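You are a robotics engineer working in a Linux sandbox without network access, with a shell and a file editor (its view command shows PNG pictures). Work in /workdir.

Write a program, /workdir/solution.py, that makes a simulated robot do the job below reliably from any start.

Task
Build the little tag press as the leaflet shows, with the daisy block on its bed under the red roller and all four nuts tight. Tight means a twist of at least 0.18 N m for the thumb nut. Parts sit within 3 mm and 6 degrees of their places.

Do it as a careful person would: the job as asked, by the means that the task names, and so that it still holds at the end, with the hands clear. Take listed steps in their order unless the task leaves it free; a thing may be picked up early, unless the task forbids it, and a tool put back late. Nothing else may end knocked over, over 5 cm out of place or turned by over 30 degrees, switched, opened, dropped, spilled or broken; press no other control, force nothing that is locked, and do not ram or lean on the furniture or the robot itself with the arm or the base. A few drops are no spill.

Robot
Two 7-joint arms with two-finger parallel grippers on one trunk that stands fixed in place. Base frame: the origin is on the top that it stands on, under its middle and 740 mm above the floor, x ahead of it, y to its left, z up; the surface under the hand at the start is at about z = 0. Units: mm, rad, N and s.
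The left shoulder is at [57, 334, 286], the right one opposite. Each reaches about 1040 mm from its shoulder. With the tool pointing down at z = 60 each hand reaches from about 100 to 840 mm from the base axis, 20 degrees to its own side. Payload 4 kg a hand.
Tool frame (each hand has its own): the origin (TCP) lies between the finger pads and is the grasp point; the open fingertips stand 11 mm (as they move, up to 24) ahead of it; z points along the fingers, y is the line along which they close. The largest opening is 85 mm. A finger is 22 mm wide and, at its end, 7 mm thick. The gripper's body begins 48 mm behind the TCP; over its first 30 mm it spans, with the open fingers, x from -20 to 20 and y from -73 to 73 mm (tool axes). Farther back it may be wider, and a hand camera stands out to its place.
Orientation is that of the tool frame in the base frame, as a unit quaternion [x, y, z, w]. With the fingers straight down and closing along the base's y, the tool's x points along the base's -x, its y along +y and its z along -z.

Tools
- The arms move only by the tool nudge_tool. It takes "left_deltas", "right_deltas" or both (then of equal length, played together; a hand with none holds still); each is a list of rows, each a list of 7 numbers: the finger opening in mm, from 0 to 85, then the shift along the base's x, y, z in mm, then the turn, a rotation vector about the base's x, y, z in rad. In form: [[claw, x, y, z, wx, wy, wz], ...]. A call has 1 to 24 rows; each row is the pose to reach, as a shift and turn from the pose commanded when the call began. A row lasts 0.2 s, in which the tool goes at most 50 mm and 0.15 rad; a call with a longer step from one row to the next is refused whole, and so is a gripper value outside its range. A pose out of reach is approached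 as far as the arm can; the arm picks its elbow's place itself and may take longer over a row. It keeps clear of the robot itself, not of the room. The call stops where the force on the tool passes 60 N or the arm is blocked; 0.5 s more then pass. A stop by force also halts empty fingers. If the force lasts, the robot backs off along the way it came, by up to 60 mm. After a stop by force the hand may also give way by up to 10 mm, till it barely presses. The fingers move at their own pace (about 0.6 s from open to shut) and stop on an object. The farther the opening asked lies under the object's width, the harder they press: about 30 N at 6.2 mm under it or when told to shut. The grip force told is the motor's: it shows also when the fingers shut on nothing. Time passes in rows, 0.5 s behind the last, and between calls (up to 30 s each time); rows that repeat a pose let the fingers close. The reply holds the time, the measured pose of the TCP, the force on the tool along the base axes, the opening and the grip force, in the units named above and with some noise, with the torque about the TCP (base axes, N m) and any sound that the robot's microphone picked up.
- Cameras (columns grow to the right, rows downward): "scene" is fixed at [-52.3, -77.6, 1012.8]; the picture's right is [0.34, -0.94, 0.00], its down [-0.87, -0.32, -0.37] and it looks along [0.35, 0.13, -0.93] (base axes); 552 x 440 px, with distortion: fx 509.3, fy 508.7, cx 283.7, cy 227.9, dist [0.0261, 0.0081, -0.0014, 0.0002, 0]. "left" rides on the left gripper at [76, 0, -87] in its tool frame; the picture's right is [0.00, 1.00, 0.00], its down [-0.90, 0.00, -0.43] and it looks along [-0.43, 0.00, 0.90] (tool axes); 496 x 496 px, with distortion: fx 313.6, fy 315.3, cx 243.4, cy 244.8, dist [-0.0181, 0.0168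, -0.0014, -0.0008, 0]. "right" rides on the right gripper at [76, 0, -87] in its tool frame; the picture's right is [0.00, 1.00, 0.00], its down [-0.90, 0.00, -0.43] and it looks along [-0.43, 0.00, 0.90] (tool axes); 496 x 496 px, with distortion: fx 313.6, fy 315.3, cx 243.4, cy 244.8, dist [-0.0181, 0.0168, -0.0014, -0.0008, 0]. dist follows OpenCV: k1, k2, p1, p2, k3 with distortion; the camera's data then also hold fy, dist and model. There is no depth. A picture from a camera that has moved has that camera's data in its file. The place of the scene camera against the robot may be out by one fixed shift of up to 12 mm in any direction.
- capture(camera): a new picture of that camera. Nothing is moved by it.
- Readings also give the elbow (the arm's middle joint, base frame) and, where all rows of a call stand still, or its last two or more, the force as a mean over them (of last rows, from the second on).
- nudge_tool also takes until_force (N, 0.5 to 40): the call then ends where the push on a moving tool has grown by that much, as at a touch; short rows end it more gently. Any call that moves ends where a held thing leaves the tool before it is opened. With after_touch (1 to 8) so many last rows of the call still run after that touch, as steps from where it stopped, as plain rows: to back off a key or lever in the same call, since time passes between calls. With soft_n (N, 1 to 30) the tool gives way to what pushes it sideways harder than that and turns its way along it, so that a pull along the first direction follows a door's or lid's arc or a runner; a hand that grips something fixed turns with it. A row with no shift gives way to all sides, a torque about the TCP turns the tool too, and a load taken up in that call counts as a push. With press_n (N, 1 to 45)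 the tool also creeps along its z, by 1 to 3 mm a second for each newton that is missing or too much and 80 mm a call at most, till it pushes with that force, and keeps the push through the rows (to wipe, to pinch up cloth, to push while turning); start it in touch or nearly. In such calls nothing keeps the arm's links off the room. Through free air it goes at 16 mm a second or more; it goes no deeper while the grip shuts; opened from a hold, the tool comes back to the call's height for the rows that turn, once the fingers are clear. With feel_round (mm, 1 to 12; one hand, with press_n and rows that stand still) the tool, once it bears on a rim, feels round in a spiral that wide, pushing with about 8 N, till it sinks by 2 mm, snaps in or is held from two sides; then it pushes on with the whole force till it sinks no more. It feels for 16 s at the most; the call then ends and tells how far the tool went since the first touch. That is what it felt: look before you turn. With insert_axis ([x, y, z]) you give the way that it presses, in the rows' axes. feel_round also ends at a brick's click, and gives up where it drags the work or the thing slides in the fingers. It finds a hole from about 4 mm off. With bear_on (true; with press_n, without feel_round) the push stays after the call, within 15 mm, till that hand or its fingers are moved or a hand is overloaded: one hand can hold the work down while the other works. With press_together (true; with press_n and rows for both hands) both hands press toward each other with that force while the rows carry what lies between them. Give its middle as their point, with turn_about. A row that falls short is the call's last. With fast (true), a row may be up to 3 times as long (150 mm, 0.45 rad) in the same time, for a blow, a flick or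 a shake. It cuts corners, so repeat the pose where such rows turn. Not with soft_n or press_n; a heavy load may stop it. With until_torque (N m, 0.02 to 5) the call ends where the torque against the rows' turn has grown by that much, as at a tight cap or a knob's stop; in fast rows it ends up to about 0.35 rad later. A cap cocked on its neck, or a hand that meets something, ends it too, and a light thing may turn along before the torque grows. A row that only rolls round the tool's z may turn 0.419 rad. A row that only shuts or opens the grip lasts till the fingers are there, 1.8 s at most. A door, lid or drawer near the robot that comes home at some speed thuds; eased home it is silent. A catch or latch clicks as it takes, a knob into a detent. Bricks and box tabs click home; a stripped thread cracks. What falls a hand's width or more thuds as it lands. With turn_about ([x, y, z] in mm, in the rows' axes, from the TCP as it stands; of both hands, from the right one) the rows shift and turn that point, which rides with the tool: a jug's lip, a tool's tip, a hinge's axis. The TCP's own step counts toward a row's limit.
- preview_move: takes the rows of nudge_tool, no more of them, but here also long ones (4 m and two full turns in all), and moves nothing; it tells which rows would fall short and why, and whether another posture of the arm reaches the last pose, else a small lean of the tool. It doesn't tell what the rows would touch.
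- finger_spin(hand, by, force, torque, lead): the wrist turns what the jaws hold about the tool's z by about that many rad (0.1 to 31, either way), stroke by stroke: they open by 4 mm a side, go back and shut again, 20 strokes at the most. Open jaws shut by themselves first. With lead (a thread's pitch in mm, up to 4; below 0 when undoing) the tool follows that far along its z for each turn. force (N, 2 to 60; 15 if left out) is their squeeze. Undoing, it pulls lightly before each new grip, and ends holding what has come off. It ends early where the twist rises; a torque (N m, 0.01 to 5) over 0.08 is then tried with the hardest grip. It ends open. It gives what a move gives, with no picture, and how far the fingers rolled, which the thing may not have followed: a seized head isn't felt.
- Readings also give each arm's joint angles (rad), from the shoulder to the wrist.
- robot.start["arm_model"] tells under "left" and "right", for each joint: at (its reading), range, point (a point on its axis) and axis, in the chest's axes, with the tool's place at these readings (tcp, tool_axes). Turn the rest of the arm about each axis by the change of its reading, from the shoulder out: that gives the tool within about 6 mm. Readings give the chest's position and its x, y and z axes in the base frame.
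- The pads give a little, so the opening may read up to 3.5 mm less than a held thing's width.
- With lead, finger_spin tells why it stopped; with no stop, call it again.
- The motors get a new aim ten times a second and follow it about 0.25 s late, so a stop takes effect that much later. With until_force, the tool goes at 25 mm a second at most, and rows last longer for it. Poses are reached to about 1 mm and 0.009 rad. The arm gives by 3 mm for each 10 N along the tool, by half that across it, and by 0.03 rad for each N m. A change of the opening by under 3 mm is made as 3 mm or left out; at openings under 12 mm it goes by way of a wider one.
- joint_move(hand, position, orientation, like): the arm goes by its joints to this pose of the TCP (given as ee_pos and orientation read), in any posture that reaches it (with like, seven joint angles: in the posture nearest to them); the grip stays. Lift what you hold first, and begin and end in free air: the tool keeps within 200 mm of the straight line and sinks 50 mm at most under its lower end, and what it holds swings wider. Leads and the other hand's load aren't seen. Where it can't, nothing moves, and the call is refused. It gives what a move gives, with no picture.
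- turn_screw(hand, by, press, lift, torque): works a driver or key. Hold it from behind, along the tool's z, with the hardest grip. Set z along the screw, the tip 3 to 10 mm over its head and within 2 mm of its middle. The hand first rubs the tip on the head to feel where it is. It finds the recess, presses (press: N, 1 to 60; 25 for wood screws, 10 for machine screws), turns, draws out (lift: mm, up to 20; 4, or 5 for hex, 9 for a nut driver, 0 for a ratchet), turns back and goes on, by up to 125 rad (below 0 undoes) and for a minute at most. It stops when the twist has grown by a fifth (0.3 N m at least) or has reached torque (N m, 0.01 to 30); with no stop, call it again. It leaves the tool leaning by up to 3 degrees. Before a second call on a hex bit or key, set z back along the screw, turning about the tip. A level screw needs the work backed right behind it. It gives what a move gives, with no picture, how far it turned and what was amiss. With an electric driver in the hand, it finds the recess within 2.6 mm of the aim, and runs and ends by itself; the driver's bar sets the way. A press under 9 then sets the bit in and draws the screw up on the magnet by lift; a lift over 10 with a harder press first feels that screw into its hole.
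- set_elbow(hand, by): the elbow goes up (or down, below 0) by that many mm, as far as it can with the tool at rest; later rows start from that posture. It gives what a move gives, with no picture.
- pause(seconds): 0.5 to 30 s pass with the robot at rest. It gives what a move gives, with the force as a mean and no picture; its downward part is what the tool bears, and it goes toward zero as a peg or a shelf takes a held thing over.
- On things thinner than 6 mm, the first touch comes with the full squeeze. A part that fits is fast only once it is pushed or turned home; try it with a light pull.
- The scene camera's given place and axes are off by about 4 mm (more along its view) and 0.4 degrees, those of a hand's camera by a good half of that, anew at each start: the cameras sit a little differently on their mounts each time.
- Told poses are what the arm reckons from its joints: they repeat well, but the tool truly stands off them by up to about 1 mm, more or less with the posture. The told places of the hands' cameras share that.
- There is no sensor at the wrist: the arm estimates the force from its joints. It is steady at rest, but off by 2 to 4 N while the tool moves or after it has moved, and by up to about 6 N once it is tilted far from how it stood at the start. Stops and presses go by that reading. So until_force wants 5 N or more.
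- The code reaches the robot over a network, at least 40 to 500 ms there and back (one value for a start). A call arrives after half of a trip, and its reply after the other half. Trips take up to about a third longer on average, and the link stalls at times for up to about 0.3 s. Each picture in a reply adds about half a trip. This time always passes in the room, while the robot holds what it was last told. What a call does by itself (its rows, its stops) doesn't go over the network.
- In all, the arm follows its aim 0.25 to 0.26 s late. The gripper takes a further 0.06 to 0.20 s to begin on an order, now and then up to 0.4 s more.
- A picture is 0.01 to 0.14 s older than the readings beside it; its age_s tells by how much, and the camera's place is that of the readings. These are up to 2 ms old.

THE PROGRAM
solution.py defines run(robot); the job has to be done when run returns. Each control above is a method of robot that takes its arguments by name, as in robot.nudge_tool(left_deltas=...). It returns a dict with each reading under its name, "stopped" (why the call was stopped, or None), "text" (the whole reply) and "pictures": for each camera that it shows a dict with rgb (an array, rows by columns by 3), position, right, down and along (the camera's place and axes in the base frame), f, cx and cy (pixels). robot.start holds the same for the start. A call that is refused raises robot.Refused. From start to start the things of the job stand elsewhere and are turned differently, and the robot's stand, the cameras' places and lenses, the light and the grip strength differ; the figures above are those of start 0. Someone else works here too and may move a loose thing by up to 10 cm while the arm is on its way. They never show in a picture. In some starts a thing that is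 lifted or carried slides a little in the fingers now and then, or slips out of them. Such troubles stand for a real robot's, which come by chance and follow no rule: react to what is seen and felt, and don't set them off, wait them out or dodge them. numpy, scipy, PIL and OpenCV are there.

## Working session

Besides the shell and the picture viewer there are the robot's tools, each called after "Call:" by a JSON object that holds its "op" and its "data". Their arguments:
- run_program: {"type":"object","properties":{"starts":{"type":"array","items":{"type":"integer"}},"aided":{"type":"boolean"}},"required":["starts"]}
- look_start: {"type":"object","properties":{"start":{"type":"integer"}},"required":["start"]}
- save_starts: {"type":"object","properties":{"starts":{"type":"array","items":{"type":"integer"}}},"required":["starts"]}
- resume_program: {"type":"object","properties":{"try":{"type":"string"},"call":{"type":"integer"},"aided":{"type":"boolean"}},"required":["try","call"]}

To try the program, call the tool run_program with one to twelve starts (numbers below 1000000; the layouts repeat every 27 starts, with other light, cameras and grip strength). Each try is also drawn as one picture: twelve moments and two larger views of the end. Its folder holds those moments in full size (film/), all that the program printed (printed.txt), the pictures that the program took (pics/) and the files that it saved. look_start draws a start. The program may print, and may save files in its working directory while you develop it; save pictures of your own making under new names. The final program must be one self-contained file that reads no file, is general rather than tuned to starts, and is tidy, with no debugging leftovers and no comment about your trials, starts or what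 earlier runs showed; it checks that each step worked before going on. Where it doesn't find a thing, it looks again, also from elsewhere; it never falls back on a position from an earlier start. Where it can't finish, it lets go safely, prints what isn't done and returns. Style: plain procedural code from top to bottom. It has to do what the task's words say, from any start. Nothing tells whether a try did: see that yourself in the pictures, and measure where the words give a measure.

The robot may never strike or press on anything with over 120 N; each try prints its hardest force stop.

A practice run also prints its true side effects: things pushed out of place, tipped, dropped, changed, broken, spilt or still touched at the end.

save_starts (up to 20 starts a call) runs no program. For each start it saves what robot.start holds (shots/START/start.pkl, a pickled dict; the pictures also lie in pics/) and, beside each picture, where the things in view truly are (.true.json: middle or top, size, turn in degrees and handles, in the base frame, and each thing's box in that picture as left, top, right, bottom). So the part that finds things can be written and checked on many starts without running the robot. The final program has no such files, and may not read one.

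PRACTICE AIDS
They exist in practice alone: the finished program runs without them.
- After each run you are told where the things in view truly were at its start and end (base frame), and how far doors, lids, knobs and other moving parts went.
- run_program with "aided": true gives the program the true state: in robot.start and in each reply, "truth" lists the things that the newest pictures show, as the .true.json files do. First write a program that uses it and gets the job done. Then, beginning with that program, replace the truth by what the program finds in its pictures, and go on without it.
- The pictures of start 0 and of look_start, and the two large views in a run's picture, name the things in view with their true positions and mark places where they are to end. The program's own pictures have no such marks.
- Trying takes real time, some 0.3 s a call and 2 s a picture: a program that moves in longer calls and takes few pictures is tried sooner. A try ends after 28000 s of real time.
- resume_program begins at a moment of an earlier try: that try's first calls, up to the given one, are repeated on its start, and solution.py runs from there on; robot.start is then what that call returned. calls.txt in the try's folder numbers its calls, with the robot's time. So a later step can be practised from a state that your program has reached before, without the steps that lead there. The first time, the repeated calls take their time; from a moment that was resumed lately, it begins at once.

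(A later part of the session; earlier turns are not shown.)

```bash
cd /workdir; cat src/a_head.py src/b_shapes.py src/c_camera.py src/e_arm.py; cat ex2.py
```

```text
"""Builds the tag press step by step, as its leaflet shows.

Every part is a small solid model. The hand cameras find the parts by colour and then measure them by
fitting the models' edges to the picture: on the table, in the fingers and on the press.
Poses are 4 x 4 matrices in the base frame, in mm and rad.
"""
import itertools

import cv2
import numpy as np
from scipy.spatial import cKDTree
from scipy.spatial.transform import Rotation

PI = np.pi
BOTH = (-1, 1)
HANDS = ("left", "right")
UP = np.array([0.0, 0.0, 1.0])

state = {}


# ---------------------------------------------------------------- poses

def pose(shift=(0, 0, 0), turn=(0, 0, 0)):
    result = np.eye(4)
    result[:3, :3] = cv2.Rodrigues(np.array(turn, float))[0]
    result[:3, 3] = shift
    return result


def flat(x, y, yaw=0.0, z=0.0):
    return pose((x, y, z), (0, 0, yaw))


def inverse(frame):
    return np.linalg.inv(frame)


def apply(frame, points):
    return np.asarray(points) @ frame[:3, :3].T + frame[:3, 3]


def raised(frame, height):
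    return pose((0, 0, height)) @ frame


def yaw_of(frame):
    return np.arctan2(frame[1, 0], frame[0, 0])


def turn_between(start, end):
    return Rotation.from_matrix(end[:3, :3] @ start[:3, :3].T).as_rotvec()


def distance(one, other):
    return np.linalg.norm(one[:3, 3] - other[:3, 3])


def unit(vectors):
    return vectors / (np.linalg.norm(vectors, axis=-1, keepdims=True) + 1e-12)


def wrap(angle):
    return (angle + PI) % (2 * PI) - PI


def pointing_down(x, y, z, yaw):
    """A tool pose with the fingers straight down; the camera looks toward the direction yaw."""
    return flat(x, y, yaw, z) @ pose(turn=(0, PI, 0))


# ---------------------------------------------------------------- solid models
# A piece is (convex solids as rows of planes, edge samples). An edge sample is a row of: point, tangent,
# the normals of the two faces that meet there, and a radius if it stands for the outline of a round rod.

def lifted(points, axis, height):
    return np.insert(np.atleast_2d(points).astype(float), axis, height, axis=1)


def edge(start, end, normal, other_normal, gap, radius=0.0):
    start, end = np.ravel(start), np.ravel(end)
    count = max(1, round(np.linalg.norm(end - start) / gap))
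    rest = [*unit(end - start), *normal, *other_normal, radius]
    return [[*(start + (k + 0.5) / count * (end - start)), *rest] for k in range(count)]


def prism(corners, axis, span, gap=2.0):
    corners = np.array(corners, float)
    sides = unit(np.roll(corners, -1, 0) - corners)[:, ::-1] * (1, -1)
    sides *= np.sign(((corners - corners.mean(0)) * sides).sum(1))[:, None]
    normals, cap = lifted(sides, axis, 0), np.eye(3)[axis]
    low, high = lifted(corners, axis, min(span)), lifted(corners, axis, max(span))
    planes = np.vstack([np.c_[normals, (sides * corners).sum(1)], [*cap, max(span)], [*-cap, -min(span)]])
    samples = []
    for k in range(len(corners)):
        samples += edge(high[k - 1], high[k], normals[k - 1], cap, gap)
        samples += edge(low[k - 1], low[k], normals[k - 1], -cap, gap)
        samples += edge(low[k], high[k], normals[k], normals[k - 1], gap)
    return [planes], samples


def box(xs, ys, zs, gap=2.0):
    return prism([(xs[0], ys[0]), (xs[1], ys[0]), (xs[1], ys[1]), (xs[0], ys[1])], 2, zs, gap)


def circle(count):
    angles = np.arange(count) * 2 * PI / count
    return np.c_[np.cos(angles), np.sin(angles)]


def ring(middle, radius, axis, height, facing=1, rim=False):
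    """A circle on a face: the mouth of a hole, or the rim of a rod."""
    spokes = circle(max(12, round(3.5 * radius)))
    cap = np.eye(3)[axis] * facing
    rows = zip(lifted(middle + radius * spokes, axis, height), lifted(spokes[:, ::-1] * (-1, 1), axis, 0),
               lifted(spokes, axis, 0))
    return [], [[*point, *tangent, *(spoke if rim else cap), *cap, 0] for point, tangent, spoke in rows]


def rod(middle, radius, axis, span, gap=2.0, rims=True):
    solids, _ = prism(middle + radius * circle(12), axis, span, 1e3)
    low, high = sorted(span)
    samples = []
    for side, height in zip(BOTH, (low, high)):
        samples += edge(lifted(middle, axis, low), lifted(middle, axis, high), [0] * 3, [0] * 3, gap, side * radius)
        samples += ring(middle, radius, axis, height, side, True)[1] if rims else []
    return solids, samples


def model(pieces):
    """Joins pieces, leaving out the edges that lie inside or flush with another piece."""
    solids = [solid for piece in pieces for solid in piece[0]]
    edges = np.array([row for piece in pieces for row in piece[1]])
    points, first, second = edges[:, :3], edges[:, 6:9], edges[:, 9:12]
    cosine = (first * second).sum(1, keepdims=True)
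    covered = np.zeros(len(edges), bool)
    for one, other in ((first, second), (second, first)):
        probes = points + 0.1 * one - 0.1 * (other - cosine * one)
        for solid in solids:
            covered |= np.all(probes @ solid[:, :3].T < solid[:, 3] - 1e-6, axis=1)
    edges = edges[~covered]
    return {"solids": solids, "edges": edges, "low": edges[:, :3].min(0), "high": edges[:, :3].max(0)}


def guide_block(height, web):
    """A block whose flanges slide over a side frame; web is what the axle's notch leaves of its middle."""
    pieces = [box((-5.5, 5.5), (-11, 11), web)]
    for a in BOTH:
        pieces.append(box((a * 5.5, a * 10.5), (-11, 11), (0, height)))
        pieces += [box((a * 10.5, a * 15), (b * 8.7, b * 11), (0, height)) for b in BOTH]
    return model(pieces)


def make_models():
    """Each part has its origin under its middle as it stands upright; the rollers' origin is on their axis."""
    base = [box((-100, 100), (-70, 70), (0, 14), 4)]
    frame = [box((-5.6, 5.6), (-8, 8), (0, 17))]
    bar = [box((-37, 37), (-8, 8), (0, 10))]
    bed = [box((-80, 80), (-28, 28), (0, 10), 3)]
    rubber = [rod((0, 0), 16, 0, (-37.5, 37.5)), rod((0, 0), 5, 0, (-64, 64), 3, False)]
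    for a in BOTH:
        base.append(box((a * 56.3, a * 67.8), (-30.6, 30.6), (14, 51), 3))
        for b in BOTH:
            base += [box((a * 56.3, a * 67.8), (b * 30.6, b * 34), (14, 57.4), 3),
                     rod((a * STUD[0], b * STUD[1]), 2.9, 2, (14, 136.5), 3, False),
                     ring((a * STUD[0], b * STUD[1]), 2, 2, STUD_TOP)]
        frame += [prism([(a * 37, 0), (a * 37, 100), (a * 12.8, 100), (a * 11.2, 97), (a * 11.2, 0)], 1, (-8, 8)),
                  prism([(a * 11.2, 0), (a * 11.2, 33), (a * 7.8, 33), (a * 5.6, 30.8), (a * 5.6, 0)], 1, (-8, 8)),
                  box((-19.5, 19.5), (a * 8, a * 14), (0, 3.5)), ring((a * STUD[0], 0), 3.65, 2, 100)]
        bar += [ring((a * STUD[0], 0), 3.8, 2, 10), ring((a * STUD[0], 0), 3.8, 2, 0, -1)]
        bed += [box((a * 25.8, a * 28.5), (-22.4, 22.4), (10, 14)), box((-25.8, 25.8), (a * 19.9, a * 22.4), (10, 14))]
        rubber.append(rod((0, 0), 14, 0, (a * 64, a * 80)))
    petal = np.array([(4, 0), (7.4, 3.5), (11.8, 3.5), (15.4, 0), (11.8, -3.5), (7.4, -3.5)])
    petals = [prism(petal @ [[c, s], [-s, c]], 2, (15, 17.5), 4) for c, s in circle(6)]
    return {
        "base": model(base), "frame": model(frame), "bar": model(bar), "bed": model(bed), "rubber": model(rubber),
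        "steel": model([rod((0, 0), 14.7, 0, (-36.5, 36.5)), rod((0, 0), 7.5, 0, (-40, 40)),
                        rod((0, 0), 4.8, 0, (-58, 58), 1.5)]),
        "daisy": model([box((-25, 25), (-19, 19), (0, 15))] + petals),
        "bearing": guide_block(50.5, (0, 44.5)),
        "pressure": guide_block(18.7, (4, 18.7)),
        "nut": model([rod((0, 0), 12.85, 2, (5, 15)), rod((0, 0), 8, 2, (0, 5)),
                      ring((0, 0), 3.1, 2, 15), ring((0, 0), 3.1, 2, 0, -1)]),
        "rest": model([box((-35, 35), (-60, 60), (0, 7), 4)]),
        "leaflet": model([prism([(0, 0), (2, 0), (136, 265), (134, 265)], 1, (-210, 210), 8)]),
    }


STUD = (27.0, 50.0)
STUD_TOP = 138.0
MODELS = make_models()


# ---------------------------------------------------------------- cameras and edge fitting

MOUNT = np.array([[0, -0.90264, -0.43040, 75.8], [1, 0, 0, 0], [0, -0.43040, 0.90264, -86.3], [0, 0, 0, 1]])
PAD_EDGES = [((11, 49.5, -23), (11, 49.5, 3), 12), ((11, 44.4, -23), (11, 44.4, 3), 12),
             ((9.5, 45, 10.6), (9.5, 48, 10.6), 8), ((11, 45, -25.7), (11, 48.3, -25.7), 6),
             ((-4, 42.5, 11.05), (4, 42.5, 11.05), 10), ((-10.25, 42.5, -10), (-10.25, 42.5, 2), 10)]


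def fingertip(opening):
    """How far the fingertips stand ahead of the TCP."""
    return np.interp(opening, (0, 16, 30, 45, 56, 66, 74, 85), (24, 23.8, 23, 21.3, 19.3, 17, 14.7, 11))


def finger_solids(opening):
    """The fingers as they hide things from their hand's camera, in the tool frame."""
    inner, tip = opening / 2, fingertip(opening)
    pieces = [box((-30, 30), (-40, 40), (-70, -46), 1e3)]
    for a in BOTH:
        pieces += [box((-12, 12), (a * (inner - 0.4), a * (inner + 9)), (tip - 39, tip + 0.8), 1e3),
                   box((-9, 9), (a * (inner + 7), a * (inner + 16)), (tip - 39, tip - 4), 1e3),
                   box((-20, 20), (a * (inner * 0.6), a * 75), (-70, tip - 41), 1e3)]
    return {"solids": [piece[0][0] for piece in pieces]}


def make_view(picture, camera):
    return {"rgb": picture["rgb"], "camera": camera, "focal": np.array([picture["f"], picture["fy"]]),
            "centre": np.array([picture["cx"], picture["cy"]]), "dist": np.array(picture["dist"], float),
            "image": cv2.GaussianBlur(picture["rgb"].astype(np.float32), (0, 0), 0.7), "blockers": []}


def hand_view(picture, position, opening, mount):
    tool = np.eye(4)
    axes = np.column_stack([picture["right"], picture["down"], picture["along"]]) @ MOUNT[:3, :3].T
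    tool[:3, :3], tool[:3, 3] = Rotation.from_matrix(axes).as_matrix(), position
    view = make_view(picture, tool @ mount)
    view.update(tool=tool, opening=opening, blockers=[(finger_solids(opening), tool)])
    return view


def project(view, points):
    local = (np.asarray(points) - view["camera"][:3, 3]) @ view["camera"][:3, :3]
    depth = np.maximum(local[..., 2], 1.0)
    x, y = local[..., 0] / depth, local[..., 1] / depth
    k1, k2, p1, p2 = view["dist"][:4]
    square = np.minimum(x * x + y * y, 4.0)
    gain = 1 + k1 * square + k2 * square ** 2
    bent = np.stack([x * gain + 2 * p1 * x * y + p2 * (square + 2 * x * x),
                     y * gain + 2 * p2 * x * y + p1 * (square + 2 * y * y)], -1)
    return bent * view["focal"] + view["centre"]


def on_level(view, pixels, height):
    """Where the rays through these pixels meet the level plane at that height."""
    matrix = np.array([[view["focal"][0], 0, view["centre"][0]], [0, view["focal"][1], view["centre"][1]], [0, 0, 1]])
    straight = cv2.undistortPoints(np.reshape(pixels, (-1, 1, 2)).astype(float), matrix, view["dist"])[:, 0]
    rays = np.c_[straight, np.ones(len(straight))] @ view["camera"][:3, :3].T
    eye = view["camera"][:3, 3]
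    return eye + rays * ((height - eye[2]) / np.minimum(rays[:, 2:], -0.02))


def in_picture(view, pixels, border=3):
    return np.all((pixels >= border) & (pixels < np.array(view["rgb"].shape[1::-1]) - border), axis=-1)


def sample(image, pixels):
    pixels = np.asarray(pixels, np.float32)
    return cv2.remap(image, pixels[..., 0], pixels[..., 1], cv2.INTER_CUBIC, borderMode=cv2.BORDER_REPLICATE)


def hidden(points, eye, things):
    """Which points are hidden from the eye by these (model, pose) pairs."""
    result = np.zeros(len(points), bool)
    for shape, frame in things:
        back = inverse(frame)
        local, local_eye = apply(back, points), apply(back, eye)
        for solid in shape["solids"]:
            at_point = solid[:, 3:] - 0.12 - solid[:, :3] @ local.T
            at_eye = (solid[:, 3] - 0.12 - solid[:, :3] @ local_eye)[:, None]
            rate = at_point - at_eye
            along = at_point / np.where(np.abs(rate) < 1e-9, 1e-9, rate)
            result |= np.where(rate < 0, along, 0).max(0).clip(0) < np.where(rate >= 0, along, 1).min(0).clip(None, 1)
    return result


def edge_points(edges, frame, eye):
    """The edge samples in the base frame, a rod's outline set to where the eye sees it."""
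    points, tangents, radius = apply(frame, edges[:, :3]), edges[:, 3:6] @ frame[:3, :3].T, edges[:, 12:]
    toward = eye - points
    toward -= tangents * (toward * tangents).sum(1, keepdims=True)
    sine = radius / np.maximum(np.linalg.norm(toward, axis=1, keepdims=True), 20)
    toward = unit(toward)
    return points + radius * (np.sqrt(1 - sine ** 2) * np.cross(tangents, toward) + sine * toward), tangents


def edge_pixels(view, points, tangents):
    """Pixels, edge normals in the picture, and pixels per mm along the edge."""
    pixels = project(view, points)
    run = project(view, points + 0.1 * tangents) - pixels
    return pixels, unit(run)[:, ::-1] * (-1, 1), np.linalg.norm(run, axis=1) * 10


def visible_edges(view, shape, frame, others=(), most=None):
    edges = shape["edges"]
    if most and len(edges) > most:
        edges = edges[np.linspace(0, len(edges) - 1, most).astype(int)]
    eye = view["camera"][:3, 3]
    points, tangents = edge_points(edges, frame, eye)
    pixels, _, stretch = edge_pixels(view, points, tangents)
    scale = view["focal"][0] / np.linalg.norm(points - eye, axis=1)
    keep = in_picture(view, pixels) & (stretch > 0.2 * scale)
    keep[keep] = ~hidden(points[keep], eye, [(shape, frame), *others, *view["blockers"]])
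    return edges[keep]


def nearest_edge(view, pixels, normals, reach):
    """For each sample: how far along its normal the picture has an edge, and how strong that is."""
    steps = np.arange(-reach - 1.5, reach + 1.51, 0.5)
    line = pixels[:, None] + steps[None, :, None] * normals[:, None]
    sideways = (normals[:, ::-1] * (-1, 1))[:, None]
    profile = sum(sample(view["image"], line + k * sideways) for k in (-1, 0, 1)) / 3
    slope = np.linalg.norm(profile[:, 2:] - profile[:, :-2], axis=2)
    before, here, after, steps = slope[:, :-2], slope[:, 1:-1], slope[:, 2:], steps[2:-2]
    peaks = (here >= before) & (here > after) & (here > 2.5)
    merit = np.where(peaks, np.sqrt(here) * np.exp(-0.5 * (steps / reach) ** 2), 0)
    best = (np.arange(len(pixels)), merit.argmax(1))
    offset = steps[best[1]] + 0.25 * (before - after)[best] / np.minimum((before - 2 * here + after)[best], -1e-6)
    return np.where(peaks[best], offset, reach), np.where(peaks[best], here[best], 0)


def crowded(pixels, normals):
    """Which samples have a second edge running so close by that the two blur into one."""
    one, other = cKDTree(pixels).query_pairs(4, output_type="ndarray").T
    apart = np.abs(((pixels[one] - pixels[other]) * normals[one]).sum(1))
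    close = (np.abs((normals[one] * normals[other]).sum(1)) > 0.9) & (apart > 0.7) & (apart < 2.6)
    result = np.zeros(len(pixels), bool)
    result[one[close]] = result[other[close]] = True
    return result


def fit(view, things, spread, axes=None, others=(), reaches=(6, 4, 3, 2, 2, 1.5)):
    """Moves (model, pose) pairs as one body till their edges lie on the picture's.

    spread is how far they may be off along and about the axes. Returns the motion, the share of the
    visible edge samples that were found, and the number of those samples.
    """
    axes = pose(things[0][1][:3, 3]) if axes is None else axes
    eye, along = view["camera"][:3, 3], view["camera"][:3, 2]
    change, motion, weights = np.zeros(6), np.eye(4), 1 / np.array(spread, float) ** 2
    for step, reach in enumerate(reaches):
        moved = [(shape, motion @ frame) for shape, frame in things]
        if step in (0, 3):
            seen = [visible_edges(view, *thing, [*moved[:k], *moved[k + 1:], *others]) for k, thing in enumerate(moved)]
        found = [edge_points(edges, frame, eye) for edges, (_, frame) in zip(seen, moved)]
        points, tangents = (np.vstack(column) for column in zip(*found))
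        if len(points) < 12:
            return motion, 0.0, len(points)
        pixels, normals, _ = edge_pixels(view, points, tangents)
        offset, strength = nearest_edge(view, pixels, normals, reach)
        trust = np.minimum(strength / 15, 1) ** 2 / (1 + (offset / (0.3 * reach)) ** 2)
        if reach <= 3:
            trust[crowded(pixels, normals)] *= 0.15
        depth = ((points - eye) @ along)[:, None]
        across = normals @ view["camera"][:3, :2].T
        slope = view["focal"][0] / depth * (across - along * ((points - eye) * across).sum(1, keepdims=True) / depth)
        rows = np.c_[slope @ axes[:3, :3], np.cross(points - axes[:3, 3], slope) @ axes[:3, :3]]
        change += np.linalg.solve(rows.T @ (rows * trust[:, None]) + np.diag(weights),
                                  rows.T @ (trust * offset) - weights * change)
        motion = axes @ pose(change[:3], change[3:]) @ inverse(axes)
    return motion, float(np.mean((np.abs(offset) < 0.9) & (strength > 4))), len(points)


def calibrate(picture):
    """The camera's true place on its hand, from where it sees the open fingers' pads, and how well they fit."""
    rows = [row for a in BOTH for start, end, count in PAD_EDGES
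            for row in edge(np.multiply(start, (1, a, 1)), np.multiply(end, (1, a, 1)), UP, UP,
                            np.linalg.norm(np.subtract(end, start)) / count)]
    pads = {"solids": [], "edges": np.array(rows)}
    view = make_view(picture, MOUNT)
    points = pads["edges"][:, :3]
    _, normals, _ = edge_pixels(view, points, pads["edges"][:, 3:6])
    across = np.arange(-4.5, 4.6, 0.4)
    shifts = np.array(list(itertools.product(across, across, np.arange(-9, 9.1, 1.0)))) @ MOUNT[:3, :3].T
    pixels = project(view, points + shifts[:, None])
    contrast = np.linalg.norm(sample(view["image"], pixels + normals) - sample(view["image"], pixels - normals), axis=2)
    rough = pose(shifts[np.sqrt(contrast).mean(1).argmax()])
    motion, share, _ = fit(view, [(pads, rough)], (5, 5, 5, 1e-4, 1e-4, 0.003), pose(), reaches=(2.5, 2, 2, 1.5, 1.5))
    return inverse(motion @ rough) @ MOUNT, share


# ---------------------------------------------------------------- the arms

UPPER_ARM, FOREARM, WRIST = 420.8, 314.4, 309.5
SIDE = {"left": 1, "right": -1}
SWIVELS = (0.35, 0.0, 0.7, -0.35, 1.0)


def shoulder(hand):
    point = state["start"]["arm_model"][hand]["point"]
    return np.add(state["start"]["chest position"], (point[0][0], point[0][1], point[1][2]))


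def euler_angles(matrix):
    return (np.arctan2(matrix[1, 2], matrix[0, 2]), np.arccos(np.clip(matrix[2, 2], -1, 1)),
            np.arctan2(matrix[2, 1], -matrix[2, 0]))


def posture(hand, tool, swivel):
    """Joint angles for a tool pose with the elbow swung outward by swivel, the elbow, and the room to the limits."""
    side, root = SIDE[hand], shoulder(hand)
    line = tool[:3, 3] - WRIST * tool[:3, 2] - root
    length = np.linalg.norm(line)
    if not 200 < length < UPPER_ARM + FOREARM - 3:
        return None, None, -1.0
    line /= length
    along = (UPPER_ARM ** 2 - FOREARM ** 2 + length ** 2) / (2 * length)
    upward = unit(UP - line[2] * line)
    outward = np.cos(swivel) * upward + np.sin(swivel) * side * np.cross(upward, line)
    upper = (along * line + np.sqrt(UPPER_ARM ** 2 - along ** 2) * outward) / UPPER_ARM
    lower = (length * line - UPPER_ARM * upper) / FOREARM
    hinge = unit(np.cross(upper, lower))
    first = euler_angles(np.column_stack([np.cross(hinge, upper), hinge, upper]))
    last = euler_angles(np.array([np.cross(hinge, lower), hinge, lower]) @ tool[:3, :3] * (-1, -1, 1))
    joints = np.array([*first, np.arccos(upper @ lower), *last]) * (-side, 1, side, 1, side, 1, side)
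    limits = np.array(state["start"]["arm_model"][hand]["range"])
    room = min((joints - limits[:, 0]).min(), (limits[:, 1] - joints).min())
    return joints, root + UPPER_ARM * upper, room


def best_posture(hand, tool):
    options = [posture(hand, tool, swivel) for swivel in SWIVELS]
    return max(options, key=lambda option: min(option[2], 0.3))


def command(name, **arguments):
    reply = getattr(state["robot"], name)(**arguments)
    if "left_ee_pos" in reply:
        state["reply"] = reply
    return reply


def reading(hand, name):
    return state["reply"][f"{hand}_{name}"]


def tool_pose(hand):
    return pose(reading(hand, "ee_pos"), Rotation.from_quat(reading(hand, "orientation")).as_rotvec())


def look(hand):
    picture = command("capture", camera=hand)["pictures"][hand]
    view = hand_view(picture, reading(hand, "ee_pos"), reading(hand, "opening"), state["mount"][hand])
    view["hand"] = hand
    return view


def swing_to(hand, tool, joints=None):
    """Goes by the joints to a pose high in free air. Tells whether the robot took the order."""
    joints = best_posture(hand, tool)[0] if joints is None else joints
    if joints is None:
        return False
    try:
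        command("joint_move", hand=hand, position=tool[:3, 3].tolist(), like=joints.tolist(),
                orientation=Rotation.from_matrix(tool[:3, :3]).as_quat().tolist())
    except state["robot"].Refused:
        return False
    return distance(tool_pose(hand), tool) < 15


def between(start, end, count):
    turn = turn_between(start, end)
    shift = end[:3, 3] - start[:3, 3]
    return [pose(start[:3, 3] + shift * k / count, turn * k / count) @ pose(turn=turn_between(np.eye(4), start))
            for k in range(1, count + 1)]


def as_rows(start, poses, claw):
    return [[float(claw), *(goal[:3, 3] - start[:3, 3]).tolist(), *turn_between(start, goal).tolist()] for goal in poses]


def move(hand, goals, step=40.0, **options):
    """Goes through these poses in straight lines. Tells whether the tool came to the last one."""
    poses = [tool_pose(hand)]
    for goal in goals:
        count = max(distance(poses[-1], goal) / step, np.linalg.norm(turn_between(poses[-1], goal)) / 0.125, 1)
        poses += between(poses[-1], goal, int(np.ceil(count)))
    poses.append(poses[-1])
    for first in range(1, len(poses) - 1, 22):
        rows = as_rows(poses[first - 1], poses[first:first + 22], state["claw"][hand])
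        reply = command("nudge_tool", **{hand + "_deltas": rows}, **options)
        if reply["stopped"] or distance(tool_pose(hand), poses[first:first + 22][-1]) > 5:
            return False
    return True


def set_claw(hand, opening):
    state["claw"][hand] = float(np.clip(opening, 0, 85))
    command("nudge_tool", **{hand + "_deltas": [[state["claw"][hand], 0, 0, 0, 0, 0, 0]]})
    return reading(hand, "opening")


import pickle,time
def run(robot):
    state.update(robot=robot,start=robot.start,reply=robot.start,claw={h:85. for h in HANDS},mount={h:MOUNT for h in HANDS})
    out=[];T=list(robot.start['truth'])
    def park(h): return swing_to(h,pointing_down(130,SIDE[h]*690,420,SIDE[h]*1.4))
    for h in HANDS: move(h,[raised(tool_pose(h),400-tool_pose(h)[2,3])])
    print(park('left'))
    for h in ('right','left'):
        s=SIDE[h]
        for x,y,z,yaw in [(300,600,430,3.6),(330,330,430,0),(600,330,380,0.1),(520,60,400,-0.2),(330,120,430,3.14)][::1]:
            t=pointing_down(x,s*y,z,s*yaw);t0=time.time()
            ok=swing_to(h,t)
            print(h,x,y,ok,best_posture(h,t)[0].round(2),reading(h,'joint angles'),state['reply']['t'],round(time.time()-t0,1))
            r=robot.capture(camera=h)
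            out.append(dict(hand=h,pic=r['pictures'][h],reply={k:v for k,v in state['reply'].items() if k not in('pictures','truth')},truth=r['truth']))
        park(h)
    r=robot.capture(camera='scene')
    pickle.dump(dict(views=out,scene=r['pictures']['scene'],truth=T+r['truth']),open('survey.pkl','wb'))
```

```bash
cd /workdir; cat vis0.py plotlay.py; cat > d5.py <<'E'
import pickle,cv2,numpy as np,sys
for s in sys.argv[1:]:
    d=pickle.load(open(f'runs/{s}/survey.pkl','rb'))
    ims=[v['pic']['rgb'] for v in d['views']]
    rows=[np.hstack(ims[:5]),np.hstack(ims[5:])]
    im=np.vstack(rows)
    cv2.imwrite(f'v/sv_{s}.png',cv2.resize(im[:,:,::-1],None,fx=0.8,fy=0.8,interpolation=cv2.INTER_AREA))
E
python d5.py 007_start1 007_start6 007_start11
```

```text
import pickle,cv2,numpy as np
def proj(pic,P):
    P=np.atleast_2d(P).astype(float)-pic['position']
    x=P@pic['right'];y=P@pic['down'];z=P@pic['along']
    x=x/z;y=y/z;k1,k2,p1,p2,k3=pic['dist'];r=x*x+y*y;g=1+k1*r+k2*r*r
    return np.c_[pic['f']*(x*g+2*p1*x*y+p2*(r+2*x*x))+pic['cx'],pic['fy']*(y*g+p1*(r+2*y*y)+2*p2*x*y)+pic['cy']]
def crop(pic,c,half,size=530,gamma=1.0,rot=True):
    u=proj(pic,c)[0]; s=size/(2*half)
    M=np.array([[s,0,size/2-s*u[0]],[0,s,size/2-s*u[1]]])
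    im=cv2.warpAffine(pic['rgb'][:,:,::-1],M,(size,size),flags=cv2.INTER_CUBIC)
    im=(255*(im/255.)**gamma).astype(np.uint8)
    return cv2.rotate(im,cv2.ROTATE_180) if rot else im
def sheet(ims,n,name):
    while len(ims)%n: ims=ims+[ims[0]*0]
    cv2.imwrite(name,np.vstack([np.hstack(ims[i:i+n]) for i in range(0,len(ims),n)]))
import json,glob,numpy as np,cv2,pickle
def truth(i):
    out=[]
    for f in glob.glob(f'shots/{i}/pics/*.true.json'):
        for t in json.load(open(f))['things']:
            if not any(o['name']==t['name'] and o['centre']==t['centre'] for o in out): out.append(t)
    return out
col={'tag press base':(60,60,60),'side frame':(150,100,255),'bearing block':(150,200,200),'pressure block':(0,0,0),'bridge bar':(160,160,160),'steel roller':(200,120,120),'rubber roller':(0,0,220),'press bed':(100,200,100),'daisy relief block':(255,0,0),'thumb nut':(0,170,220)}
if __name__=='__main__':
  tiles=[]
  for i in range(27):
    T=truth(i); s=0.22
    im=np.full((230,410,3),255,np.uint8)
    P=lambda x,y:(int(205-y*s),int(200-x*s))
    for y in(330,-330): cv2.circle(im,P(60,y),int(46*s),(0,128,0),1)
    cv2.circle(im,P(0,0),int(46*s),(0,128,0),1)
    for t in T:
        c=t['centre'];a=np.radians(t['yaw']);w,h=t['size'][:2]
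        if t['tilt']>45: w,h=t['size'][0],t['size'][2]
        pts=[P(c[0]+np.cos(a)*u*w/2-np.sin(a)*v*h/2,c[1]+np.sin(a)*u*w/2+np.cos(a)*v*h/2) for u,v in((1,1),(1,-1),(-1,-1),(-1,1))]
        cv2.fillPoly(im,[np.array(pts)],col.get(t['name'],(255,0,255)))
    cv2.putText(im,f'{i} n={len(T)}',(5,15),0,0.5,(0,0,0))
    cv2.rectangle(im,(0,0),(409,229),(0,0,0))
    tiles.append(im)
    b=[t for t in T if t['name']=='tag press base']
    xy=np.array([t['centre'][:2] for t in T])
    print(i,len(T),b[0]['centre'],b[0]['yaw'],xy.min(0),xy.max(0),[(t['centre'],t['yaw']) for t in T if 'roller' in t['name']])
  tiles.append(tiles[0]*0)
  cv2.imwrite('v/lay.png',np.vstack([np.hstack(tiles[r*4:r*4+4]) for r in range(7)]))
  import collections
  S=collections.defaultdict(set)
  for i in range(40):
    for t in truth(i): S[t['name']].add((tuple(t['size']),t['tilt'],tuple(t['foot_top_z']),tuple(k for k in t)))
  for k,v in S.items(): print(k,v)
```

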